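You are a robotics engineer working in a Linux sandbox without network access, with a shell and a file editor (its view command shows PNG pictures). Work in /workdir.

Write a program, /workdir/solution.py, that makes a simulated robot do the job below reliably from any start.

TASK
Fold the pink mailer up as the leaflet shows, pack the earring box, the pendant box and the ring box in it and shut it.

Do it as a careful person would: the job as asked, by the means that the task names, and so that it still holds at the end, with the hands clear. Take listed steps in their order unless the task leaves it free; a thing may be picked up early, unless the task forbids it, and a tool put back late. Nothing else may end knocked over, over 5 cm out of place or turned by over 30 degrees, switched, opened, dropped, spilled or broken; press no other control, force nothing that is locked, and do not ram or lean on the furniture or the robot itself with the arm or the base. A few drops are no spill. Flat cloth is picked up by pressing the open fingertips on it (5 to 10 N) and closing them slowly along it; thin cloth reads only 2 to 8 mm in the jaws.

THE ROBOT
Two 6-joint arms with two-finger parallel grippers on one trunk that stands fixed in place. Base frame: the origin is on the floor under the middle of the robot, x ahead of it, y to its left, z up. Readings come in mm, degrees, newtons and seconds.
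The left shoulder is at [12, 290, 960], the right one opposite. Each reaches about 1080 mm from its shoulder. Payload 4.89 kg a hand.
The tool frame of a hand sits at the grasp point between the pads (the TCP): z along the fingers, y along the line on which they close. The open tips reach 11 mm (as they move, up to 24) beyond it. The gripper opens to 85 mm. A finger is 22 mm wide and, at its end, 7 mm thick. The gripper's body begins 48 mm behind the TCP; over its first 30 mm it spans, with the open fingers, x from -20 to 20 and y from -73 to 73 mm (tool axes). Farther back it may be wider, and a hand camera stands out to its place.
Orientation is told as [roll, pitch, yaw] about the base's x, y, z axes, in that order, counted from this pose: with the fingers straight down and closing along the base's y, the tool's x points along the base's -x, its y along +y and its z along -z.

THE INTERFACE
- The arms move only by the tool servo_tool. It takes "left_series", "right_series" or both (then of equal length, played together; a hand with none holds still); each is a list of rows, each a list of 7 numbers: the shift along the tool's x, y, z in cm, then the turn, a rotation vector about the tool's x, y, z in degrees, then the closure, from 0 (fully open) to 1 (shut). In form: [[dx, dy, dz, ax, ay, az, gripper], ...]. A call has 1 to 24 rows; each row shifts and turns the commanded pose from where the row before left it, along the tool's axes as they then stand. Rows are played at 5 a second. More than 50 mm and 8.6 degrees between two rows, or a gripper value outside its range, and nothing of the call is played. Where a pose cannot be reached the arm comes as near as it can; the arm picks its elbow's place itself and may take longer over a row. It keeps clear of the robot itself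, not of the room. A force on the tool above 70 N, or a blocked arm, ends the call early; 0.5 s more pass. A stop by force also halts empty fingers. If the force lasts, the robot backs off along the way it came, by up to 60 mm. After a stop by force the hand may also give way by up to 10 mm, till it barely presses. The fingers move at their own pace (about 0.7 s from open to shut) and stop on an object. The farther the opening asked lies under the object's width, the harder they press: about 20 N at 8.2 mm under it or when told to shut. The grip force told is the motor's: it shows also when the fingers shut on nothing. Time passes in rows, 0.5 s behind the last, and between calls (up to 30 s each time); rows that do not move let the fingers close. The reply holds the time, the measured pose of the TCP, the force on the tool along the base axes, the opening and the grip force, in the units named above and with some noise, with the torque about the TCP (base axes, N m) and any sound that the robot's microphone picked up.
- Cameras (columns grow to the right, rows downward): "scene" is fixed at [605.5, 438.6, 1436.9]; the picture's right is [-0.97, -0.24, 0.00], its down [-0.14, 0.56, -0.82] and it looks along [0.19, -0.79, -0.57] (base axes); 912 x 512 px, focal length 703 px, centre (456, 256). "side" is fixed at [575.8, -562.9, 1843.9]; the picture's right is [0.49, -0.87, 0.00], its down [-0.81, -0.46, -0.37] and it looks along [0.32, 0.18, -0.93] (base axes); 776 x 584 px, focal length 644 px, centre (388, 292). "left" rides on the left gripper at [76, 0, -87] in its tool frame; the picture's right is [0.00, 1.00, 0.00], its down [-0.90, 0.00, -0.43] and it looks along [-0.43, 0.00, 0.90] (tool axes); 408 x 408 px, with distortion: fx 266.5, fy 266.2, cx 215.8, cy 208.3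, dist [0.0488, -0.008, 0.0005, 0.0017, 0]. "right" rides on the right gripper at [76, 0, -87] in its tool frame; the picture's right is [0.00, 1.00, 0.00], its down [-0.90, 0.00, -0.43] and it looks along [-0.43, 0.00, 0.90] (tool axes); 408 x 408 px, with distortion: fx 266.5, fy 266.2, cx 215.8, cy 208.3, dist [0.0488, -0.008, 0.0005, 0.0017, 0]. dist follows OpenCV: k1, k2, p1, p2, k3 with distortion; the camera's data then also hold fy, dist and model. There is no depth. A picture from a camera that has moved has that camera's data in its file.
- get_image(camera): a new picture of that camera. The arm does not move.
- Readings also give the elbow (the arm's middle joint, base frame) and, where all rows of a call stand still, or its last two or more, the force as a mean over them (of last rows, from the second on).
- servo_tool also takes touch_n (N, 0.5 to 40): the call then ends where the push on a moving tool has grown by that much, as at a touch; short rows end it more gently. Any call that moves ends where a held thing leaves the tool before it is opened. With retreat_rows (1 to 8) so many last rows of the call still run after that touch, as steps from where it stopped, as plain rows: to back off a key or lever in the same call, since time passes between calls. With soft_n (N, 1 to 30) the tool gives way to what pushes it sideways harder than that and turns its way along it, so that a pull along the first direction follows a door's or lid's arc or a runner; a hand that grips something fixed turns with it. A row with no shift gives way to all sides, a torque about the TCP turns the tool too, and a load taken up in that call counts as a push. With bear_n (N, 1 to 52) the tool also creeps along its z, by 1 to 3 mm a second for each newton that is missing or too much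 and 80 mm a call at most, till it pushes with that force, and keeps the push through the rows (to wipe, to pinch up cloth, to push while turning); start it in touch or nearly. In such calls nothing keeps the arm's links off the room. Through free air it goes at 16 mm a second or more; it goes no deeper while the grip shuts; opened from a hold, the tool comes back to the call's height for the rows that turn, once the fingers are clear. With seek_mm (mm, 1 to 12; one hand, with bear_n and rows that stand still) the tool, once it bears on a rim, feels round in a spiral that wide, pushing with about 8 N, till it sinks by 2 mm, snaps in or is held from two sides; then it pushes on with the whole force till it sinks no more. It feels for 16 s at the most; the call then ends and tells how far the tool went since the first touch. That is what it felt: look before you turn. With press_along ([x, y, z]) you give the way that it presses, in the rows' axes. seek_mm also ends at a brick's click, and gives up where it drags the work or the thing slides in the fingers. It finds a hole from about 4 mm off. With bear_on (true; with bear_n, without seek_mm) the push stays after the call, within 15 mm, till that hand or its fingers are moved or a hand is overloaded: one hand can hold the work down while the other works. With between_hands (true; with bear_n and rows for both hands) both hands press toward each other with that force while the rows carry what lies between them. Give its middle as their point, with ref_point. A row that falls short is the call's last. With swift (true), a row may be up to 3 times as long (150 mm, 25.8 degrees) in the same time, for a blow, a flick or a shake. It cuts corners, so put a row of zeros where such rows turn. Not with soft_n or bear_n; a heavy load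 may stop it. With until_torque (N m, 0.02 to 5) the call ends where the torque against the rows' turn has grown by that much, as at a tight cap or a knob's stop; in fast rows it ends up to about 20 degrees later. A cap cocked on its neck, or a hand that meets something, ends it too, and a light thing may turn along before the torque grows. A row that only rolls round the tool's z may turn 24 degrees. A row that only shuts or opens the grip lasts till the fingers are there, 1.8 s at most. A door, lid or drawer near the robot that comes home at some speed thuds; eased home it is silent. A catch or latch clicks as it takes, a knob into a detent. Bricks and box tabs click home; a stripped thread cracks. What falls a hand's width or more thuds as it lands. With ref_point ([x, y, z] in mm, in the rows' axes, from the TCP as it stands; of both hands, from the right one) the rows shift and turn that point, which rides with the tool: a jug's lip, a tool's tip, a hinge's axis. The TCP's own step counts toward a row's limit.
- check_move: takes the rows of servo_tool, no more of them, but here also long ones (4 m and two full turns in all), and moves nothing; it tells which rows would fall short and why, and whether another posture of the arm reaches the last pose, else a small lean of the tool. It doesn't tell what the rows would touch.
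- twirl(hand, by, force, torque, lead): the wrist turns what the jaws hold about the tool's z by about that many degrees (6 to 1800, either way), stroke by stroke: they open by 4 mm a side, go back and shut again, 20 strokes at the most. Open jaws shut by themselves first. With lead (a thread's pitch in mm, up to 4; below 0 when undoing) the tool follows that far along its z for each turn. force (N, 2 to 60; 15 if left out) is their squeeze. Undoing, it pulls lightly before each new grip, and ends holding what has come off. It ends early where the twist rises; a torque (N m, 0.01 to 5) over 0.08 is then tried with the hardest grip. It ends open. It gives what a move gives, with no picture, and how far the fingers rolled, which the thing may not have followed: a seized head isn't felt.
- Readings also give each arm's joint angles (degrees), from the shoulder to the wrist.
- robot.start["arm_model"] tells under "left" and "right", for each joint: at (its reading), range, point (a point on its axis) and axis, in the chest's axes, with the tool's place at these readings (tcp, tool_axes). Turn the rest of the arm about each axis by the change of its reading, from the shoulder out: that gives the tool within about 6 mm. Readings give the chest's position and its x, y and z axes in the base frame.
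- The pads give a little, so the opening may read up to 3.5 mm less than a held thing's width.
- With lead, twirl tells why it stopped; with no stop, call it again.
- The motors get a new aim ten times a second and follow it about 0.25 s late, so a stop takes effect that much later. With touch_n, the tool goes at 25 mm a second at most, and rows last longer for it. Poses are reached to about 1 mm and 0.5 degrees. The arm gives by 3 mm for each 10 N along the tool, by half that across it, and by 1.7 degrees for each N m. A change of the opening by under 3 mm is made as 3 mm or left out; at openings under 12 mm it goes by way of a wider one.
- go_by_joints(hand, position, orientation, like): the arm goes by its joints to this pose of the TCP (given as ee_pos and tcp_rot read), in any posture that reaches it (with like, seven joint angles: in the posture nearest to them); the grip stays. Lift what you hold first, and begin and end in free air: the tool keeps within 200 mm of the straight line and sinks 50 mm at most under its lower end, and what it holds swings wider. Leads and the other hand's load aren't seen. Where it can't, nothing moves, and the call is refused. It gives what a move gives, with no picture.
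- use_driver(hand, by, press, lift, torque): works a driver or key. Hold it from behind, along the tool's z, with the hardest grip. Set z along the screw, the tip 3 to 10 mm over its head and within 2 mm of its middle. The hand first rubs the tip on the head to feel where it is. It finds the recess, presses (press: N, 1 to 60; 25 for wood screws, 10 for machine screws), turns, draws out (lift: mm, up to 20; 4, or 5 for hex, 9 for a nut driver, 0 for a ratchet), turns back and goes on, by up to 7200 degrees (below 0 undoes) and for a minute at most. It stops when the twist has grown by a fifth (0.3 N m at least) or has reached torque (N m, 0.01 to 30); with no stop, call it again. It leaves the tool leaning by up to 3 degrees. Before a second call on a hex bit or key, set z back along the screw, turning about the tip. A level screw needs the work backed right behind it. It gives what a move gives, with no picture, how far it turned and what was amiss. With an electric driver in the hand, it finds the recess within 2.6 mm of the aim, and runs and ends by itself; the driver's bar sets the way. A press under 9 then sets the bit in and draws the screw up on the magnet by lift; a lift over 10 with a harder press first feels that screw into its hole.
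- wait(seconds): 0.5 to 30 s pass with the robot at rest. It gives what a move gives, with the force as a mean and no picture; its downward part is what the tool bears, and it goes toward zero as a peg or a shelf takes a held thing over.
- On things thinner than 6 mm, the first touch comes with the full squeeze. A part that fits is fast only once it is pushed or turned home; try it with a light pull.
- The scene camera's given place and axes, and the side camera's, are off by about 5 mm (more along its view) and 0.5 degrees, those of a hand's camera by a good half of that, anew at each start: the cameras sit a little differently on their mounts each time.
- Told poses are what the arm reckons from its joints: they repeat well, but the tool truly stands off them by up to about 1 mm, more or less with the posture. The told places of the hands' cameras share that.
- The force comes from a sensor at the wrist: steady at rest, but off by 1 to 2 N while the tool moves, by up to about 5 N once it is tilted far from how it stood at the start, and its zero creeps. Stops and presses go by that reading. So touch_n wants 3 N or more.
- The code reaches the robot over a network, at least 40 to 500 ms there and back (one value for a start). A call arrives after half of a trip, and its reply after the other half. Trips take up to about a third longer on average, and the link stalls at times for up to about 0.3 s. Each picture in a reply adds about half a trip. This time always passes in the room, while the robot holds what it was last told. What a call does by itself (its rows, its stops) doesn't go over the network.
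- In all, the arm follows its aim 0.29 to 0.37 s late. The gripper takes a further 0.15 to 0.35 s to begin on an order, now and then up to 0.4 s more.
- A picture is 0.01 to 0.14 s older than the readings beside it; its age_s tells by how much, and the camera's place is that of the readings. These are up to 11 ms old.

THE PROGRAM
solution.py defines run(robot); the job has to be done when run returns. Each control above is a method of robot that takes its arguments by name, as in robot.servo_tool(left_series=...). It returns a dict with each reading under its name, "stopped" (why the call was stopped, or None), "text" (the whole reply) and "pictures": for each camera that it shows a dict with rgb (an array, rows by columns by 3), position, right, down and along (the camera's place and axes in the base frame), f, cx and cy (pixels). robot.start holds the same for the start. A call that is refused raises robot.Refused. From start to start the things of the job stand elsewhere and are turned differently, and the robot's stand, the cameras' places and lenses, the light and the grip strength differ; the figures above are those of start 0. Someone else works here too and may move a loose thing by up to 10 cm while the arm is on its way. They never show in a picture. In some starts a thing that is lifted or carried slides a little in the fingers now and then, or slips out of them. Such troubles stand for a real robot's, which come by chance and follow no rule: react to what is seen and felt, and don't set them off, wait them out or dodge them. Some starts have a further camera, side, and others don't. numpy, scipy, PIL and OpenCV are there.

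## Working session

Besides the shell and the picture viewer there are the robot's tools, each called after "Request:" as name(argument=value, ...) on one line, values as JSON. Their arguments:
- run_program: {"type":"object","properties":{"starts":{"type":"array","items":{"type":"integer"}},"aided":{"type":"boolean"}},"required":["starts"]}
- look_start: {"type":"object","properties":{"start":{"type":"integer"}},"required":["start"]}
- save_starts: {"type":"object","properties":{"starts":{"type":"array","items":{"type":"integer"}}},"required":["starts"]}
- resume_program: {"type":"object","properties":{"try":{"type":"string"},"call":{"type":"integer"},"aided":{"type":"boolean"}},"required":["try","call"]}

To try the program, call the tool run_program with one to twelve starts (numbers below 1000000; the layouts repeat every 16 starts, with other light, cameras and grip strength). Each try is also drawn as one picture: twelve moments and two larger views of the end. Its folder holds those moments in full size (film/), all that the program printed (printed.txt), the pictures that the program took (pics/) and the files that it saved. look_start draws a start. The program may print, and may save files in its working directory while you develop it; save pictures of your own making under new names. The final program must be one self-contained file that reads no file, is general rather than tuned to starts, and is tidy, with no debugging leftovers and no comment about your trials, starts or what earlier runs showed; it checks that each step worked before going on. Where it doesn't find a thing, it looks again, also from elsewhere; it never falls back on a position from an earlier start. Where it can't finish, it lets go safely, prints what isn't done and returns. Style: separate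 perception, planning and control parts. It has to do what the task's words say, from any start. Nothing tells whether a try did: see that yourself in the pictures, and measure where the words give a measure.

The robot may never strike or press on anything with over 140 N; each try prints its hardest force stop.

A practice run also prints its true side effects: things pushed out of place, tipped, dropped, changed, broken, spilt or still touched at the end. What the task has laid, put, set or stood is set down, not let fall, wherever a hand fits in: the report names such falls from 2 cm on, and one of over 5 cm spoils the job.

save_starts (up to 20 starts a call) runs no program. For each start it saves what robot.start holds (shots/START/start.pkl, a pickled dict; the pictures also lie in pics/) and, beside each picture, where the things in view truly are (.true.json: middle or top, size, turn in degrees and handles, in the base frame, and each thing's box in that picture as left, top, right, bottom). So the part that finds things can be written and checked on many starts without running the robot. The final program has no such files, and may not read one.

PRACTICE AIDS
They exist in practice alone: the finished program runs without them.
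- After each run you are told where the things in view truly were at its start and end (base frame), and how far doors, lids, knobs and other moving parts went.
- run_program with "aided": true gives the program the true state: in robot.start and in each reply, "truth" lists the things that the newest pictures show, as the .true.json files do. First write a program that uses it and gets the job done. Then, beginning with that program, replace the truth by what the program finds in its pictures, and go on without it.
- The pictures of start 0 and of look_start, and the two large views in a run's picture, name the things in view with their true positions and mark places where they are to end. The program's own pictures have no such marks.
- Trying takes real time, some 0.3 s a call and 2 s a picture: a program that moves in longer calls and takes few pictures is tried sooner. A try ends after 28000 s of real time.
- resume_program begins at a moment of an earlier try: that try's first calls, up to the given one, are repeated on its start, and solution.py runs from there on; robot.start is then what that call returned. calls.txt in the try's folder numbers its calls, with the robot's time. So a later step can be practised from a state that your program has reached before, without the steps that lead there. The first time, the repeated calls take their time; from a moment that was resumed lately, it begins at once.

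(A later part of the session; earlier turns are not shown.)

```bash
cd /workdir; cat parts/2_perception.py
```

```text
# =============================================================================
# Perception
# =============================================================================

Table = namedtuple("Table", "z edge")  # height of the top, x of the front edge


class Shot:
    """A white-balanced picture of the hand's camera, with the parts that the robot hides."""

    def __init__(self, picture, robot_spheres):
        self.told_place = np.array(picture["position"], float)
        self.told_axes = np.array([picture["right"], picture["down"], picture["along"]], float).T
        self.focal = np.array([picture["f"], picture.get("fy", picture["f"])], float)
        self.centre = np.array([picture["cx"], picture["cy"]], float)
        self.distortion = np.array(picture.get("dist", np.zeros(5)), float)
        self.mount(np.zeros(6))

        rgb = cv2.GaussianBlur(np.asarray(picture["rgb"], np.float32), (0, 0), 0.6)
        self.size = rgb.shape[1::-1]
        pixels = rgb[::3, ::3].reshape(-1, 3)
        low, high = np.percentile(pixels[:, 1], (88, 98))
        self.rgb = rgb / np.median(pixels[(pixels[:, 1] >= low) & (pixels[:, 1] <= high)], axis=0)
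        self.bright = self.rgb.max(axis=2)
        self.red = (self.rgb[..., 0] - self.rgb[..., 1]) / (self.bright + 0.03)
        self.blue = (self.rgb[..., 2] - self.rgb[..., 1]) / (self.bright + 0.03)
        self.open = self._open_view(robot_spheres)

        pink = np.minimum(self.red, 0.75 * self.red + 2 * self.blue) * (self.bright > 0.1)
        clearly = pink[(pink > 0.04) & (self.open > 0)]
        level = np.clip(np.median(clearly), 0.07, 0.22) if clearly.size else 0.2
        self.pink = np.clip(pink / level, 0, 1).astype(np.float32)

    def mount(self, error):
        """Corrects the camera's told place by a shift and a turn in its own axes."""
        self.place = self.told_place + self.told_axes @ error[:3]
        self.axes = self.told_axes @ rotation_matrix(error[3:])

    def _open_view(self, spheres):
        u, v = np.meshgrid(*(np.arange(1.5, size, 4) for size in self.size))
        rays = np.dstack([(u - self.centre[0]) / self.focal[0], (v - self.centre[1]) / self.focal[1], np.ones_like(u)])
        rays /= np.linalg.norm(rays, axis=2, keepdims=True)
        centres, radii = (spheres[:, :3] - self.place) @ self.axes, spheres[:, 3] + 2.5
        outside = np.linalg.norm(centres, axis=1) > radii + 12
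        centres, radii = centres[outside], radii[outside]
        along = rays @ centres.T
        hidden = ((along > 0) & ((centres ** 2).sum(axis=1) - along ** 2 < radii ** 2)).any(axis=2)
        view = cv2.resize((~hidden).astype(np.float32), self.size, interpolation=cv2.INTER_NEAREST)
        return cv2.erode(view, np.ones((7, 7)), borderType=cv2.BORDER_CONSTANT, borderValue=0)

    def project(self, points):
        local = (np.asarray(points) - self.place) @ self.axes
        flat = np.clip(local[..., :2] / np.maximum(local[..., 2:], 1.0), -1.5, 1.5)
        x, y = flat[..., 0], flat[..., 1]
        k1, k2, p1, p2, k3 = self.distortion
        r2 = x * x + y * y
        radial = 1 + r2 * (k1 + r2 * (k2 + r2 * k3))
        return self.centre + self.focal * np.stack([x * radial + 2 * p1 * x * y + p2 * (r2 + 2 * x * x),
                                                    y * radial + 2 * p2 * x * y + p1 * (r2 + 2 * y * y)], axis=-1)


def sample(image, pixels):
    """The image's values at pixel places of any shape; 0 outside it."""
    flat = np.asarray(pixels, np.float32).reshape(-1, 2)
    padded = np.resize(flat, (-(-len(flat) // 256) * 256 or 256, 2)).reshape(-1, 256, 2)
    values = cv2.remap(image, padded, None, cv2.INTER_LINEAR)
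    return values.reshape(-1, *image.shape[2:])[:len(flat)].reshape(np.shape(pixels)[:-1] + image.shape[2:])


class Plan:
    """A level grid over the table, rows along x and columns along y."""

    def __init__(self, z, cell, xs=(420, 1240), ys=(-1000, 150)):
        self.cell, self.origin = cell, np.array([xs[0], ys[0]], float)
        x, y = np.meshgrid(np.arange(*xs, cell), np.arange(*ys, cell), indexing="ij")
        self.points = np.dstack([x, y, np.full(x.shape, z)]).astype(float)

    def of(self, shot, image):
        """A shot's image laid on the grid, and where the shot covers the grid."""
        pixels = shot.project(self.points)
        return sample(image, pixels), sample(shot.open, pixels) > 0.9

    def at(self, image, points):
        return sample(image, ((np.asarray(points)[..., :2] - self.origin) / self.cell)[..., ::-1])


# ---- the mailer

def rim_samples(outline):
    """Points along an outline, and the outward direction at each."""
    corners = np.array(outline, float)
    after = np.roll(corners, -1, axis=0)
    sense = np.sign((corners[:, 0] * after[:, 1] - corners[:, 1] * after[:, 0]).sum())
    points, normals = [], []
    for a, b in zip(corners, after):
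        count = max(1, round(np.linalg.norm(b - a) / 4))
        points += [a + (b - a) * (i + 0.5) / count for i in range(count)]
        normals += [sense * unit([b[1] - a[1], a[0] - b[0]])] * count
    return np.array(points), np.array(normals)


RIMS = {name: rim_samples(panel.outline) for name, panel in PANELS.items()}
HINGES = [name for name, panel in PANELS.items() if panel.parent]


def facing_points(card, name, shot, points):
    """Points of a panel's outline in the base frame, on the face that the camera sees."""
    R, t = card.placed(name)
    face = THICKNESS if (shot.place - t) @ R[:, 2] > HINGE_Z else 0.0
    return np.c_[points, np.full(len(points), face)] @ R.T + t


def silhouette(card, shot):
    mask = np.zeros((2 * shot.size[1], 2 * shot.size[0]), np.uint8)
    for name, panel in PANELS.items():
        faces = [facing_points(card, name, shot, panel.outline)]
        if panel.parent:
            root = [p for p in panel.outline if abs(np.dot(np.subtract(p, panel.hinge), panel.outward)) < 0.01]
            faces.append(np.array([card.point(part, *p, z) for part in (name, panel.parent)
                                   for p in root for z in (0, THICKNESS)]))
        polygons = [np.round((2 * shot.project(face) + 0.5) * 16).astype(np.int32) for face in faces]
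        for polygon in polygons[:1] + [cv2.convexHull(fold) for fold in polygons[1:]]:
            cv2.fillPoly(mask, [polygon], 1, shift=4)
    return cv2.resize(mask.astype(np.float32), shot.size, interpolation=cv2.INTER_AREA)


def outline_points(card, shot):
    """Points of the card that make its outline in a shot: places, panels, pixels and outward pixel directions."""
    points, owners, tangents, outs = [], [], [], []
    for name, (rim, normals) in RIMS.items():
        R = card.placed(name)[0]
        points.append(facing_points(card, name, shot, rim))
        tangents.append(normals[:, ::-1] * [-1, 1] @ R[:, :2].T)
        outs.append(normals @ R[:, :2].T)
        owners += [name] * len(rim)
    points, tangents, outs = np.vstack(points), np.vstack(tangents), np.vstack(outs)
    pixels = shot.project(points)
    normals = (shot.project(points + tangents) - pixels)[:, ::-1] * [-1, 1]
    normals *= np.sign((normals * (shot.project(points + outs) - pixels)).sum(axis=1, keepdims=True))
    length = np.linalg.norm(normals, axis=1)
    normals /= np.maximum(length, 1e-6)[:, None]
    across = pixels[:, None] + normals[:, None] * np.array([-3, -1.3, 1.3, 3])[:, None]
    mask = sample(silhouette(card, shot), across)
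    keep = (mask[:, :2].min(axis=1) > 0.7) & (mask[:, 2:].max(axis=1) < 0.3) & (length > 0.15) \
        & (sample(shot.open, across).min(axis=1) > 0.9)
    return points[keep], np.array(owners)[keep], pixels[keep], normals[keep]


def pink_edges(shot, pixels, normals, reach):
    """How far out along each normal the pink ends, and how clearly."""
    offsets = np.arange(-reach - 2, reach + 2.1, 0.5)
    profile = sample(shot.pink, pixels[:, None] + normals[:, None] * offsets[:, None])
    count = len(offsets) - 8
    step = sum(profile[:, i:i + count] - profile[:, 8 - i:8 - i + count] for i in range(1, 4)) / 3
    offsets = offsets[4:-4]
    best = np.clip(np.argmax(step * (1 - 0.5 * (offsets / reach) ** 2), axis=1), 1, count - 2)
    before, peak, after = (step[np.arange(len(best)), best + i] for i in (-1, 0, 1))
    return offsets[best] + 0.5 * np.clip((before - after) / np.minimum(2 * (before + after - 2 * peak), -1e-6), -1, 1), peak


def moves_with(name, hinge):
    return name is not None and (name == hinge or moves_with(PANELS[name].parent, hinge))


CARRIED = {hinge: [name for name in PANELS if moves_with(name, hinge)] for hinge in HINGES}


def outline_equations(card, shot, reach):
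    """Misfits of the outline in pixels, their clearness, and their change with each unknown.

    The unknowns: x, y, z, yaw, the hinge angles, the mount's six errors, and the outline's swell.
    """
    points, owners, pixels, normals = outline_points(card, shot)
    misfit, clearness = pink_edges(shot, pixels, normals, reach)
    slope = np.stack([((shot.project(points + 0.1 * axis) - pixels) * normals).sum(axis=1) / 0.1
                      for axis in np.eye(3)], axis=1)

    def turning(axis, pivot):
        return (slope * np.cross(axis, points - pivot)).sum(axis=1) * math.radians(1)

    columns = [*slope.T, turning(UP, card.frame.o)]
    for name in HINGES:
        parent, hinge, outward, _ = PANELS[name]
        axis = card.placed(parent)[0] @ [outward[1], -outward[0], 0]
        columns.append(turning(axis, card.point(parent, *hinge)) * np.isin(owners, CARRIED[name]))
    columns += [-slope @ axis for axis in shot.axes.T] + [-turning(axis, shot.place) for axis in shot.axes.T]
    return misfit, clearness, np.stack(columns + [np.ones(len(points))], axis=1)


def fit_outline(shots, card, mount, spreads, calibrating=False):
    """Fits the card, and when calibrating its height and the camera's mount, to the pink outlines.

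    Gives the card, the mount and the share of the outline that fits.
    """
    start = np.r_[card.frame.o, card.frame.yaw, [card.angle(name) for name in HINGES], mount, 0.0]
    spread = np.r_[100, 100, spreads.get("z", 1e-3), 100, [spreads[name] for name in HINGES],
                   np.array([4, 4, 4, 0.4, 0.4, 0.4]) * (1 if calibrating else 1e-4), 0.4]
    values, share = start.copy(), 0.0
    for reach in (14, 14, 9, 9, 5, 5, 3, 3, 3):
        parts = [outline_equations(card, shot, reach) for shot in shots]
        misfit, clearness, J = (np.concatenate(part) for part in zip(*parts))
        if len(misfit) < 25:
            return card, mount, 0.0
        misfit, step = misfit - values[-1], np.zeros(len(values))
        for scale in (0.5 * reach, 0.3 * reach, 0.2 * reach):
            weight = (clearness > 0.3) / (1 + ((misfit - J @ step) / scale) ** 2) ** 2 / (0.3 * reach) ** 2
            step = np.linalg.solve((J.T * weight) @ J + np.diag(spread ** -2.0),
                                   (J.T * weight) @ misfit + (start - values) / spread ** 2)
        values += step
        card, mount = Card(Frame(*values[:4]), zip(HINGES, values[4:-7])), values[-7:-1]
        for shot in shots:
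            shot.mount(mount)
        share = float(np.mean((clearness > 0.3) & (abs(misfit - J @ step) < 1.3)))
    return card, mount, share


def agreement(card, shots):
    """Pink pixels that the card covers, less the others that it covers."""
    return sum(float((silhouette(card, shot) * (2 * shot.pink - 1) * shot.open).sum()) for shot in shots)


def search_card(shots, card, yaws):
    """The frame, among all places and the given yaws, at which the card covers the pink best."""
    plan = Plan(card.frame.o[2] + THICKNESS, 5.0)
    layers = [plan.of(shot, shot.pink) for shot in shots]
    pink = sum((2 * image - 1) * seen for image, seen in layers) / np.maximum(1, sum(seen for _, seen in layers))
    half = 52
    pink = np.pad(pink, half).astype(np.float32)
    best = (-np.inf, card.frame)
    for yaw in yaws:
        turned = card.moved(Frame(*card.frame.o, yaw))
        stamp = np.zeros((2 * half + 1, 2 * half + 1), np.float32)
        for name, panel in PANELS.items():
            corners = np.array([turned.point(name, *p) for p in panel.outline])
            rays = corners - shots[0].place
            shadow = shots[0].place + rays * (plan.points[0, 0, 2] - shots[0].place[2]) / rays[:, 2:]
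            cells = (shadow - card.frame.o)[:, 1::-1] / plan.cell + half
            cv2.fillPoly(stamp, [np.round(cells * 16).astype(np.int32)], 1.0, shift=4)
        _, score, _, (column, row) = cv2.minMaxLoc(cv2.matchTemplate(pink, stamp, cv2.TM_CCORR))
        if score > best[0]:
            best = (score, Frame(*plan.points[row, column, :2], card.frame.o[2], yaw))
    return card.moved(best[1])


# ---- the small boxes

def box_colours(shot, name):
    """Where a shot shows the colour that marks the box, and where the colour of its top."""
    if name == "pendant box":
        mark = top = (shot.red < -0.12) & (shot.blue < -0.09) & (shot.blue < 0.45 * shot.red)
    elif name == "ring box":
        mark = top = (shot.blue > 0.2) & (shot.red < -0.03) & (shot.blue > -1.3 * shot.red)
    else:
        top = (abs(shot.red) < 0.07) & (shot.blue < 0.09) & (shot.blue > -0.2) & (shot.bright > 0.62)
        mark = (shot.red > 0.15) & (shot.blue > -0.07) & (shot.bright > 0.4)
    return tuple((mask & (shot.bright > 0.15)).astype(np.float32) for mask in (mark, top))


def placed_points(poses, z, points):
    """Points of a box for each of the poses (x, y, yaw)."""
    c, s = np.cos(np.radians(poses[:, 2:])), np.sin(np.radians(poses[:, 2:]))
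    x, y, height = np.transpose(points)
    return np.dstack([poses[:, :1] + c * x - s * y, poses[:, 1:2] + s * x + c * y, z + height + 0 * c])


def box_scores(shot, name, poses, z, colours, width):
    """How well the box's top, at each pose, has the right colour and a sharp rim all round."""
    half_x, half_y, height = np.array(BOXES[name].size) * [0.5, 0.5, 1]
    rim, normals = rim_samples([(-half_x, -half_y), (half_x, -half_y), (half_x, half_y), (-half_x, half_y)])
    inner, outer, band = (shot.project(placed_points(poses, z, np.c_[rim + normals * d, np.full(len(rim), height)]))
                          for d in (-width, width, -3.5))
    inside, seen = sample(shot.rgb, inner), sample(shot.open, outer)
    if name == "earring box":
        step = (inside - sample(shot.rgb, outer))[..., 1]
    else:
        step = np.linalg.norm(inside - sample(shot.rgb, outer), axis=2)
    edge = np.tanh(step / 0.25) * seen
    return edge.mean(axis=1) * (0.2 + 0.8 * sample(colours[1], band).mean(axis=1))


def fit_box(shot, name, middle, z):
    """The best pose of the box near a place, and its score."""
    colours = box_colours(shot, name)
    pixel = np.linalg.norm(np.r_[middle, z] - shot.place) / shot.focal[0]
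    best, score = np.array([*middle, 0.0]), 0.0
    for shift, spin, width in ((np.arange(-12, 13, 3), np.arange(0, 180, 7.5), 2.2),
                               (np.arange(-3, 3.1, 1), np.arange(-6, 6.1, 2), 1.4),
                               (np.arange(-1, 1.1, 0.25), np.arange(-2, 2.1, 0.5), 1.0)):
        poses = best + np.array(np.meshgrid(shift, shift, spin)).reshape(3, -1).T
        scores = box_scores(shot, name, poses, z, colours, max(width, 1.1 * pixel))
        best, score = poses[scores.argmax()], float(scores.max())
    return Frame(*best[:2], z, best[2]), score


def search_box(shot, name, z):
    """Tries the box on every patch of its marking colour; gives the best pose and its score."""
    size = BOXES[name].size
    plan = Plan(z + size[2], 2.0)
    mark, seen = plan.of(shot, box_colours(shot, name)[0])
    span = 7 if name == "earring box" else int(min(size[:2]) / plan.cell)
    cover = cv2.GaussianBlur(cv2.blur(mark * seen, (span, span)), (0, 0), span / 5)
    if name == "earring box":
        top = plan.of(shot, box_colours(shot, name)[1])[0]
        around = (cv2.blur(top, (19, 19)) * 19 ** 2 - cv2.blur(top, (11, 11)) * 11 ** 2) / (19 ** 2 - 11 ** 2)
        cover *= around > 0.6
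    found = (None, 0.0)
    for _ in range(4):
        _, peak, _, (column, row) = cv2.minMaxLoc(cover)
        if peak < 0.2:
            break
        cv2.circle(cover, (column, row), 15, 0, -1)
        found = max(found, fit_box(shot, name, plan.points[row, column, :2], z), key=lambda fit: fit[1])
    return found


# ---- the table

def front_edge(shots, z):
    """Where the bright table top begins, seen from the robot."""
    plan = Plan(z, 1.0, xs=(400, 850), ys=(-800, -200))
    rises = np.zeros(len(plan.points) - 6)
    for shot in shots:
        light, seen = plan.of(shot, np.clip(shot.rgb.min(axis=2), 0.5, 0.9))
        rises += ((light[6:] - light[:-6]) * (seen[6:] & seen[:-6])).sum(axis=1)
    near_top = np.flatnonzero(rises > 0.9 * rises.max())
    return float(plan.points[3:, 0, 0][near_top].mean())


def clutter_map(shot, boxes, name):
    """A plan round the named box, and how much each of its cells is taken by other things."""
    x, y, z = boxes[name].o
    plan = Plan(z, 2.0, xs=(x - 200, x + 200), ys=(y - 200, y + 200))
    plain = (abs(shot.red) < 0.08) & (abs(shot.blue) < 0.1)
    blank = (shot.pink > 0.6) & (shot.red < 0.33) & (shot.bright > 0.6)
    taken = np.where(blank | (plain & (shot.bright > 0.45)), 0.0, np.where(plain, 0.3, 1.0))
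    taken, seen = plan.of(shot, taken.astype(np.float32))
    taken[~seen] = 0.3

    def under(points, which):
        return (abs(boxes[which].local(points)[..., :2]) < np.array(BOXES[which].size[:2]) / 2 + 2).all(axis=2)

    lifted = plan.points + (shot.place - plan.points) * BOXES[name].size[2] / (shot.place[2] - z)
    taken[under(lifted, name) | under(plan.points, name)] = 0.0
    for other in boxes.keys() - {name}:
        taken[under(plan.points, other)] = 1.0
    return plan, taken


class Eyes:
    """Finds the things in shots of the right hand's camera, whose mount it calibrates on the flat blank."""

    FITS = 0.62

    def __init__(self):
        self.mount = np.zeros(6)

    def shot(self, picture, robot_spheres):
        shot = Shot(picture, robot_spheres)
        shot.mount(self.mount)
        return shot

    def find_blank(self, shots, z):
        """The flat blank anywhere on a table of about this height, or None."""
        spreads = dict.fromkeys(HINGES, 0.3)
        card = search_card(shots, Card(Frame(800, -400, z, 0)), range(0, 360, 4))
        card, _, share = fit_outline(shots, card, self.mount, {**spreads, "z": 30})
        return card if share > 0.4 else None

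    def calibrate(self, shots, card):
        """Calibrates on shots of the flat blank from several sides; gives the blank, or None."""
        card, mount, share = fit_outline(shots, card, self.mount, dict.fromkeys(HINGES, 0.3), calibrating=True)
        if share > 0.8:
            self.mount = mount
        for shot in shots:
            shot.mount(self.mount)
        return card if share > 0.8 else None

    def fit_card(self, shots, guess, doubtful=()):
        """The mailer, near the guess or elsewhere, with the doubtful hinges at any angle; or None."""
        spreads = {name: 20 if name in doubtful else 0.5 if guess.angle(name) in (0, LOCKED.get(name)) else 3
                   for name in HINGES}
        card, _, share = fit_outline(shots, guess, self.mount, spreads)
        if share < 0.8:
            flat = all(abs(angle) < 10 for angle in guess.angles.values())
            yaws = guess.frame.yaw + (np.arange(0, 360, 4) if flat else np.arange(-60, 61, 4))
            found = search_card(shots, search_card(shots, guess, yaws), yaws)
            card, _, share = max((card, None, share), fit_outline(shots, found, self.mount, spreads), key=lambda fit: fit[2])
        changed = {}
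        for name in doubtful:
            scores = {angle: agreement(card.folded({name: angle}), shots) for angle in range(0, 91, 10)}
            angle = max(scores, key=scores.get)
            if scores[angle] > agreement(card, shots) + 60:
                changed[name] = angle
        if changed:
            card, _, share = fit_outline(shots, card.folded(changed), self.mount, spreads)
        self.share = share
        if share < self.FITS:
            return None
        return guess.moved(card.frame).folded({name: card.angle(name) for name in doubtful})

    def find_box(self, shots, name, z):
        """A box standing at height z, or None."""
        box, score = max((search_box(shot, name, z) for shot in shots), key=lambda fit: fit[1])
        self.score = score
        return box if score > 0.45 else None
```

```bash
cd /workdir; cat parts/3_control.py; cat parts/4_planning.py
```

```text
# =============================================================================
# Control
# =============================================================================

ROWS_PER_CALL = 24
COMPLIANCE = np.array([0.15, 0.15, 0.3])  # mm per newton along the tool's axes
FINGERS_DOWN = np.diag([-1.0, 1.0, -1.0])


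class Slipped(Trouble):
    """What the hand held has left it."""


class Link:
    """The robot, with its latest readings."""

    def __init__(self, robot):
        self.robot = robot
        self.readings = robot.start
        self.sounds = []

    def servo(self, side, rows, **options):
        try:
            self.readings = self.robot.servo_tool(**{f"{side}_series": rows}, **options)
        except self.robot.Refused as refusal:
            raise Trouble(f"a move was refused: {refusal}")
        self.sounds.append(str(self.readings.get("heard") or ""))
        return self.readings

    def picture(self, camera):
        return self.robot.get_image(camera=camera)["pictures"][camera]


def rows_between(start, poses, step, turn_step):
    """The poses, with more put in so that no row is longer than the steps."""
    fine = []
    for pose in poses:
        shift, spin = pose.p - start.p, rotation_vector(start.R.T @ pose.R)
        count = max(1, math.ceil(max(np.linalg.norm(shift) / step, np.linalg.norm(spin) / turn_step) - 1e-6))
        fine += [Pose(start.p + shift * i / count, start.R @ rotation_matrix(spin * i / count), pose.w)
                 for i in range(1, count + 1)]
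        start = pose
    return fine


def servo_row(a, b):
    closure = min(1.0, max(0.0, 1 - b.w / FULL_OPENING))
    return [float(v) for v in (*(a.R.T @ (b.p - a.p) / 10), *rotation_vector(a.R.T @ b.R), closure)]


class Hand:
    """Moves one hand through poses of the base frame."""

    def __init__(self, link, side):
        self.link, self.side = link, side
        self.arm = Arm(link.robot.start, side)
        self.other = None
        self.aim = self.pose()
        self.tare = self.force()
        self.kept_height = None

    def reading(self, name):
        return np.array(self.link.readings[f"{self.side}_{name}"], float)

    def opening(self):
        return float(self.reading("opening"))

    def force(self):
        return self.reading("contact_force")

    def joints(self):
        return self.reading("joint angles")[self.arm.moving]

    def pose(self):
        R = Rotation.from_euler("xyz", self.reading("tcp_rot"), degrees=True).as_matrix() @ FINGERS_DOWN
        return Pose(self.reading("ee_pos"), R, min(self.opening(), FULL_OPENING))

    def spheres(self):
        return np.vstack([hand_spheres(self.pose()), self.arm.spheres(self.joints())])

    def resync(self):
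        """Takes the robot's aim from the measured pose and the load that deflects it."""
        p, R, _ = self.pose()
        load = self.force() - self.tare
        if np.linalg.norm(load) > 2:
            p = p - R @ (COMPLIANCE * (R.T @ load))
        self.aim = Pose(p, R, self.aim.w)

    def check(self, poses):
        """Refuses a way that is out of reach or that meets the other arm."""
        others, joints = self.other.spheres(), self.joints()
        before = sphere_gap(self.spheres(), others)
        for pose in poses:
            joints = self.arm.inverse(pose, joints)
            if joints is None:
                raise Trouble(f"the {self.side} hand cannot reach {pose.p.round()}")
            if sphere_gap(np.vstack([hand_spheres(pose), self.arm.spheres(joints)]), others) < min(0, before - 2):
                raise Trouble(f"the {self.side} hand would meet the other arm at {pose.p.round()}")

    def check_arrival(self, reply):
        """A row that falls short ends its call, and the aim stays where the arm got to."""
        if "short" in reply["text"]:
            print(reply["text"][:500])
            wanted = self.aim.p
            self.resync()
            if np.linalg.norm(self.aim.p - wanted) > 15:
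                raise Trouble(f"the {self.side} hand fell short of {wanted.round()}")

    def follow(self, poses, step=40.0, turn_step=8.0, holding=False, **options):
        """Goes through the poses; tells whether a touch ended the move."""
        todo = rows_between(self.aim, poses, step, turn_step)
        self.check(todo)
        while todo:
            part, todo = todo[:ROWS_PER_CALL], todo[ROWS_PER_CALL:]
            rows = [servo_row(a, b) for a, b in zip([self.aim] + part, part)]
            reply = self.link.servo(self.side, rows, **options)
            self.aim = part[-1]
            if not reply["stopped"]:
                self.check_arrival(reply)
                continue
            self.resync()
            self.other.restore()
            reason = str(reply["stopped"])
            if "as much as was asked" in reason:
                return True
            if "left the tool" not in reason:
                raise Trouble(f"the {self.side} hand was stopped: {reason}")
            if holding:
                raise Slipped(f"the {self.side} hand lost its hold")
            row = re.search(r"stopped in row (\d+)", reply["text"])
            todo = rows_between(self.aim, part[int(row.group(1)) - 1 if row else -1:] + todo, step, turn_step)
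        return False

    def go(self, pose, **options):
        return self.follow([pose], **options)

    def shift(self, shift, **options):
        return self.go(shifted(self.aim, shift), **options)

    def grip(self, w):
        self.go(self.aim._replace(w=w))
        return self.opening()

    def travel(self, pose, height):
        """Goes to a pose in free air, crossing at or above a height, and comes to rest."""
        start, goal = self.aim, self.arm.track([pose])
        if goal is None:
            raise Trouble(f"the {self.side} hand cannot reach {pose.p.round()}")
        a, b = (p + UP * max(0.0, height - p[2]) for p in (start.p, pose.p))
        joints, goal = self.joints(), goal[0]
        count = int(abs(goal - joints)[3:].max() / 40) + 1
        way = [start._replace(p=a)] if a[2] > start.p[2] else []
        way += [Pose(a + (b - a) * i / count, self.arm.forward(joints + (goal - joints) * i / count)[1], pose.w)
                for i in range(1, count)]
        self.follow(way + [pose._replace(p=b), pose, pose])
        self.tare = self.force()
        self.resync()

    def feel_down(self, pose, above=5.0, below=8.0, force=4.0):
        """Comes down on a surface expected at the pose; gives how much higher it lay, or None."""
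        if self.go(shifted(pose, UP * above), touch_n=4 * force) or \
                self.go(shifted(pose, -UP * below), touch_n=force):
            return self.aim.p[2] - pose.p[2]
        return None

    def bear_down(self, force):
        """Presses straight down and keeps pressing while the other hand works."""
        down = [float(v) for v in self.aim.R.T @ -UP]
        self.follow([self.aim] * 4, bear_n=force, bear_on=True, press_along=down)
        self.resync()

    def keep_height(self, height):
        """Holds the TCP at a measured height against a springy load."""
        self.kept_height = None
        for _ in range(5):
            error = height - self.pose().p[2]
            if abs(error) < 0.5:
                break
            self.follow([shifted(self.aim, UP * error)] * 4)
        self.kept_height = height

    def restore(self):
        """A stop of either hand takes the preload off both; this puts it back."""
        if self.kept_height is not None:
            self.resync()
            self.keep_height(self.kept_height)

    def lift_off(self, shift):
        """Ends a press and moves clear."""
        self.kept_height = None
        self.resync()
        self.shift(shift)
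        self.tare = self.force()
        self.resync()

    def best_roll(self, poses):
        """The poses, or the same with the tool rolled half a turn, whichever suits the wrist."""
        choices = []
        for option in (poses, [rolled(pose, 180) for pose in poses]):
            course = self.arm.track(option)
            if course is not None:
                choices.append((abs(course[:, -1]).max(), option))
        if not choices:
            raise Trouble(f"the {self.side} hand cannot follow the way from {poses[0].p.round()}")
        return min(choices, key=lambda choice: choice[0])[1]


# =============================================================================
# Planning
# =============================================================================

# A crease is pushed on from below, `along` its hinge and `radius` from it, round to `overfold`, by fingers
# that stand `skew` to it.  It then springs back to about `rest`, and has to stay over `least`.
Crease = namedtuple("Crease", "name along radius overfold skew rest least")
# Where the mailer lies for a step: `inset` from the table's front edge, the base's y, and its yaw.
Station = namedtuple("Station", "inset y yaw")
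# Where on the mailer the left hand pins it down, and how that hand stands.
Pin = namedtuple("Pin", "x y azimuth camera_below")

# for each edge of the blank: the stations that let it overhang, the pin and the creases
CREASING = (
    ((Station(93, -295, 180),), Pin(-45, -30, -70, True),
     (Crease("right front ear", -70, 33, 170, -10, 88, 65), Crease("right back ear", 70, 33, 170, 15, 88, 65),
      Crease("right outer wall", 0, 85, 93, -22, 44, 28))),
    ((Station(203, -350, 90),), Pin(45, 115, -70, True),
     (Crease("flap", -25, 31, 135, 10, 70, 50),)),
    ((Station(61, -385, 25), Station(78, -385, 15), Station(93, -385, 5)), Pin(30, 30, -75, True),
     (Crease("left front ear", -70, 33, 170, 17, 88, 65), Crease("left back ear", 70, 33, 170, -15, 88, 65),
      Crease("left outer wall", 0, 85, 93, 22, 44, 28))),
)
CREASING_TILT = 36.0
ASSEMBLY = Station(55, -335, -90)
TURNING_SPOT = Station(135, -410, None)
# end of the mailer: pin, the fingers' lean at the start and the end of the swing, angle at rest
WALL_RAISING = {1: (Pin(-20, -20, -50, True), -33, 45, 40), -1: (Pin(-5, 20, -90, False), -48, 38, 45)}
SHOULDER = (12.0, -290.0)
WALL_TOP = 51.5
PACKING_LEAN = 27.0
PACKING_Y = 2.0


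def station_frame(table, station):
    return Frame(table.edge + station.inset, station.y, table.z, station.yaw)


def left_rest(table):
    return Pose(np.array([520.0, 220.0, table.z + 260]), leaning(-70, 0), 0.0)


def view(target, distance, azimuth=0.0, tilt=0.0, camera_below=True):
    """A pose from which the hand's camera sees the target clear of the fingers."""
    R = leaning(azimuth, tilt, camera_below)
    return Pose(np.asarray(target) - R[:, 2] * distance, R, FULL_OPENING)


def table_views(z):
    """Views that cover the table before the right arm, first from high up and then from nearer."""
    rows = ((715, 340), (830, 240), (680, 240))
    return [view((x, y, z), distance) for i, (x, distance) in enumerate(rows) for y in (-640, -410, -180)[::(-1) ** i]]


def calibration_views(blank):
    middle = blank.frame(*BLANK_MIDDLE)
    return [view(middle, *way) for way in ((190, -75, 10), (290, 0, 0), (190, 80, 10), (300, 55, 32))]


def top_view(card):
    return view(card.frame(0, 20), 290)


def side_views(card):
    """Views of the mailer from its right, which leave room for the left hand."""
    return [view(card.frame(*BLANK_MIDDLE), *way) for way in ((300, 55, 32), (330, 85, 35), (380, 35, 30))]


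def tip_against(point, normal, R):
    """The shut fingers, with their foremost corner along the normal on the plane through the point."""
    corners = np.array([[x, y, tip_reach(0)] for x in (-PAD_HALF_WIDTH, PAD_HALF_WIDTH)
                        for y in (-PAD_THICKNESS, PAD_THICKNESS)]) @ R.T
    depth = corners @ normal
    weights = np.exp((depth - depth.max()) / 2)
    corner = weights @ corners / weights.sum()
    return Pose(point - corner - normal * (depth.max() - corner @ normal), R, 0.0)


def blank_route(start, goal, table, most_turn=180.0):
    """Frames that take the blank from start toward goal; wide turns are made where there is room."""
    change = wrap(goal.yaw - start.yaw)
    keys = [start]
    if abs(change) > 20:
        spot = np.array([table.edge + TURNING_SPOT.inset, TURNING_SPOT.y, table.z])
        made = float(np.clip(change, -most_turn, most_turn))
        for yaw in start.yaw + np.linspace(0, made, int(abs(made) / 10) + 2):
            keys.append(Frame(*(spot - turn(UP, yaw) @ [*BLANK_MIDDLE, 0]), yaw))
    if abs(change) <= most_turn:
        keys.append(Frame(*goal.o, start.yaw + change))
    return keys


def slide_ways(route, table):
    """Ways of the open fingertips, pressed on either side wall, that drag the flat blank along the route.

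    The card lags behind the fingers, so they go and turn a little further.
    """
    ways = []
    for x in (-126, 126):
        start = route[0]
        way = [Pose(start(x, 0) + 1.05 * (frame(x, 0) - start(x, 0)) + UP * (THICKNESS + tip_reach(FULL_OPENING)),
                    tool_axes(-UP, turn(UP, 1.25 * (frame.yaw - start.yaw)) @ start.ex), FULL_OPENING)
               for frame in route]
        room = min(pose.p[0] - 50 * abs(pose.R[0, 1]) for pose in way) - table.edge
        ways.append((room, way))
    return [way for room, way in sorted(ways, key=lambda option: -option[0]) if room > 20]


def carry_way(card, route):
    """The way of fingers that pinch the upright right back ear and take the blank along the route."""
    x, y, _ = card.frame.local(card.point("right back ear", 103, 70))
    return [Pose(frame(x, y, 36), tool_axes(-UP, frame.ey), 0.0) for frame in route]


def pin_pose(card, pin):
    return tip_against(card.frame(pin.x, pin.y, THICKNESS), -UP, leaning(pin.azimuth, 35, pin.camera_below))


def crease_way(card, crease):
    """Approach, push and retreat of the shut fingers that fold an overhanging panel up and over."""
    _, hinge, outward, _ = PANELS[crease.name]
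    spot = np.array(hinge) + np.array(outward) * crease.radius + np.abs(outward[::-1]) * crease.along
    overhang = max(np.dot(point - spot, outward) for name in CARRIED[crease.name] for point in PANELS[name].outline)
    away = card.frame.vector(*outward)
    R = leaning(math.degrees(math.atan2(-away[1], -away[0])) + crease.skew, CREASING_TILT)

    def pushing(angle, gap=0.0):
        folded = card.folded({crease.name: angle})
        return tip_against(folded.point(crease.name, *spot, -gap), folded.placed(crease.name)[0][:, 2], R)

    under = pushing(0, 1.4 * overhang + 7)
    beside = shifted(under, away * (overhang + 14))
    most = crease.overfold
    push = [pushing(angle) for angle in np.linspace(0, most, int(most / 12) + 2)]
    retreat = [pushing(angle, (most - angle) * 0.1) for angle in np.linspace(most, most / 2, 5)[1:]]
    retreat.append(shifted(pushing(most / 2, 24), -25 * R[:, 2]))
    return [shifted(beside, UP * 70), beside, under], push + push[-1:] * 2, retreat


def best_station(table, stations, pin, creases, left_arm, right_arm):
    """The station at which both arms work most at ease."""
    def strain(station):
        card = Card(station_frame(table, station))
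        return max([left_arm.strain([pin_pose(card, pin)])]
                   + [right_arm.strain(crease_way(card, crease)[0]) for crease in creases])

    return min(stations, key=strain)


def wall_way(card, s):
    """The way of fingers that pinch a right ear and swing its wall up."""
    _, first_lean, last_lean, _ = WALL_RAISING[s]
    wall, ear, upright = f"{ENDS[s]} wall", f"right {ENDS[s]} ear", 93.0
    way = []
    for angle in np.linspace(card.angle(wall), upright, 14):
        lean = first_lean + (last_lean - first_lean) * angle / upright
        fingers = card.frame.vector(0, s * sind(lean), -cosd(lean))
        spot = card.folded({wall: angle, ear: 90}).point(ear, 115.5, s * 81)
        way.append(Pose(spot - 7 * fingers, tool_axes(fingers, card.frame.ey), 0.0))
    return way


def ear_clamp(frame, back, front, press=0.0):
    """Fingertips on both right ears' edges, with the back and front wall at these angles."""
    corners = np.array([(3.5, 44.5), (30, 44.5), (46, 19.5), (46, 0)])
    rim = np.vstack([np.linspace(a, b, 60) for a, b in zip(corners, corners[1:])])

    def swung(points, angle):
        along, out = np.transpose(points)
        return 49 + along * cosd(angle) - out * sind(angle), HINGE_Z + along * sind(angle) + out * cosd(angle)

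    def height(angle, pad):
        y, z = swung(rim, angle)
        return z[(y >= pad) & (y <= pad + PAD_THICKNESS)].max()

    y_back, y_front = swung((34.3, 37.8), back)[0], swung((34.3, 37.8), front)[0]
    w, middle = float(np.clip(y_back + y_front - PAD_THICKNESS, 14, FULL_OPENING)), (y_back - y_front) / 2
    z = min(height(back, w / 2 + middle), height(front, w / 2 - middle))
    return Pose(frame(80.5, middle, z - press + tip_reach(w)), tool_axes(-UP, frame.ex), w)


def side_pose(frame, k, inward, height, tilt, w, y=5.0, lean=25.0):
    """Fingers astride a side wall, told by the outer pad's tip from the wall's foot."""
    across = -k * frame.ex * cosd(tilt) + UP * sind(tilt)
    fingers = (-k * frame.ex * sind(tilt) - UP * cosd(tilt)) * cosd(lean) + frame.ey * sind(lean)
    tip = frame(k * (83 - inward), y, HINGE_Z + height)
    return Pose(tip + across * w / 2 - fingers * tip_reach(w), tool_axes(fingers, -frame.ey), w)


def roll_way(frame, k):
    """One finger stands the outer wall up while the other turns the inner wall over and down."""
    steps = ((-104, 16, 45, 40), (-75, 38, 45, 40), (-45, 48, 45, 40), (-20, 45, 45, 40), (-3, 40, 45, 40),
             (-2, 39, 22, 40), (-2, 38, 0, 40), (-2, 27, 0, 36), (-2, 11, 0, 27))
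    return [side_pose(frame, k, *step) for step in steps]


def wall_top_pose(frame, k):
    return tip_against(frame(k * 77, 0, WALL_TOP), -UP, side_pose(frame, k, 0, 0, 0, 0, lean=20).R)


def wing_pose(frame, k, angle):
    """Shut fingers from the side, on the back of a wing of the upright lid."""
    skew = np.interp(angle, (90, 170), (0, 22))
    R = tool_axes(frame.vector(-k * cosd(skew) * sind(65), sind(skew) * sind(65), -cosd(65)), UP)
    along, normal = frame.vector(k * cosd(angle), -sind(angle)), frame.vector(-k * sind(angle), -cosd(angle))
    spot = frame(k * 72.3, 50.5, 101.5) + along * 29 - normal * HINGE_Z
    p = tip_against(spot, normal, R).p
    return Pose(np.r_[p[:2], spot[2] - tip_reach(0) * R[2, 2]], R, 0.0)


def lid_pose(frame, lid, flap, lean, w=None, reach=20.0):
    """One fingertip on the lid and one on the flap, or, with an opening given, on the lid alone."""
    ridge = np.array([50.5 - 94.5 * sind(lid), 49.5 + 94.5 * cosd(lid)])
    down_lid, fingers = np.array([sind(lid), -cosd(lid)]), np.array([sind(lean), -cosd(lean)])
    across = np.array([cosd(lean), sind(lean)])
    on_lid = ridge + HINGE_Z * np.array([cosd(lid), sind(lid)])
    if w is None:
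        both = lid + flap
        on_flap = ridge + reach * np.array([-sind(both), cosd(both)]) + HINGE_Z * np.array([cosd(both), sind(both)])
        on_lid = on_lid + down_lid * ((on_flap - on_lid) @ fingers) / (down_lid @ fingers)
        w = float((on_lid - on_flap) @ across)
    else:
        on_lid = on_lid + down_lid * reach
    p = on_lid - across * w / 2 - fingers * tip_reach(w)
    return Pose(frame(0, *p), tool_axes(frame.vector(0, *fingers), frame.ex), w)


def box_grip(box, kind, lean, height, spare, quarter=0):
    """Fingers round a box, leaning toward its Y (turned by quarters), their lowest corner at a height."""
    frame = Frame(*box.o, box.yaw + 90 * quarter)
    w = kind.size[quarter % 2] + spare
    R = tool_axes(frame.vector(0, sind(lean), -cosd(lean)), -frame.ey)
    tip = frame(0, 0.25 * (kind.size[2] - height) * sind(lean), height + PAD_HALF_WIDTH * sind(lean))
    return Pose(tip - R[:, 2] * tip_reach(kind.size[quarter % 2]), R, min(w, FULL_OPENING))


def like_yaws(box, kind, yaw):
    """The box's frame, told with the turn nearest to the yaw among those that look the same."""
    period = 90 if kind.size[0] == kind.size[1] else 180
    return Frame(*box.o, yaw + wrap(box.yaw - yaw, period))


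def parking_spots(table, blank):
    """Places for the small boxes that are clear of the blank, now and while it is worked on."""
    rim = np.array([blank.frame(*point) for points, _ in RIMS.values() for point in points])
    spots = [Frame(table.edge + inset, y, table.z, ASSEMBLY.yaw)
             for y in (-745, -660, -830) for inset in (55, 140, 225)]
    return [spot for spot in spots if np.linalg.norm(rim - spot.o, axis=1).min() > 55
            and np.linalg.norm(spot.o[:2] - SHOULDER) < 930]


def parking_moves(box, kind, spot, clutter):
    """Pairs of a grip and a set-down, those first that keep the hand best clear of other things."""
    plan, taken = clutter
    goal = like_yaws(spot, kind, box.yaw)
    ring = np.array([[cosd(angle), sind(angle)] for angle in range(0, 360, 45)])
    moves = []
    for quarter in range(4):
        for lean in (0, 18, 32):
            for roll in (0, 180):
                grip, drop = (rolled(box_grip(frame, kind, lean, 4, 14, quarter), roll) for frame in (box, goal))
                spheres = hand_spheres(grip)
                under = plan.at(taken, spheres[:, None, :2] + spheres[:, None, 3:] * ring).mean(axis=1)
                lowness = np.interp(spheres[:, 2] - spheres[:, 3] - box.o[2], (20, 30, 70, 85), (1, 0.4, 0.2, 0))
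                twist = 2 + grip.R[0, 0] + drop.R[0, 0]
                moves.append(((under * lowness * spheres[:, 3]).sum() + 0.1 * lean + 0.5 * twist, grip, drop))
    return [move[1:] for move in sorted(moves, key=lambda move: move[0])]


def rolled_about(pose, pivot, axis, angle):
    R = turn(axis, angle)
    return Pose(pivot + R @ (pose.p - pivot), R @ pose.R, pose.w)


def nudge_pose(frame, kind, x, y, k):
    """Shut fingers at the upper rim of a box whose middle is at (x, y), on the side away from k."""
    R = tool_axes(frame.vector(0, sind(PACKING_LEAN), -cosd(PACKING_LEAN)), -frame.ey)
    corner = frame(x - k * (kind.size[0] / 2 + PAD_THICKNESS), y - 2, THICKNESS + kind.size[2] - 4.5)
    return Pose(corner - R @ [PAD_HALF_WIDTH, 0, tip_reach(0)], R, 0.0)
```

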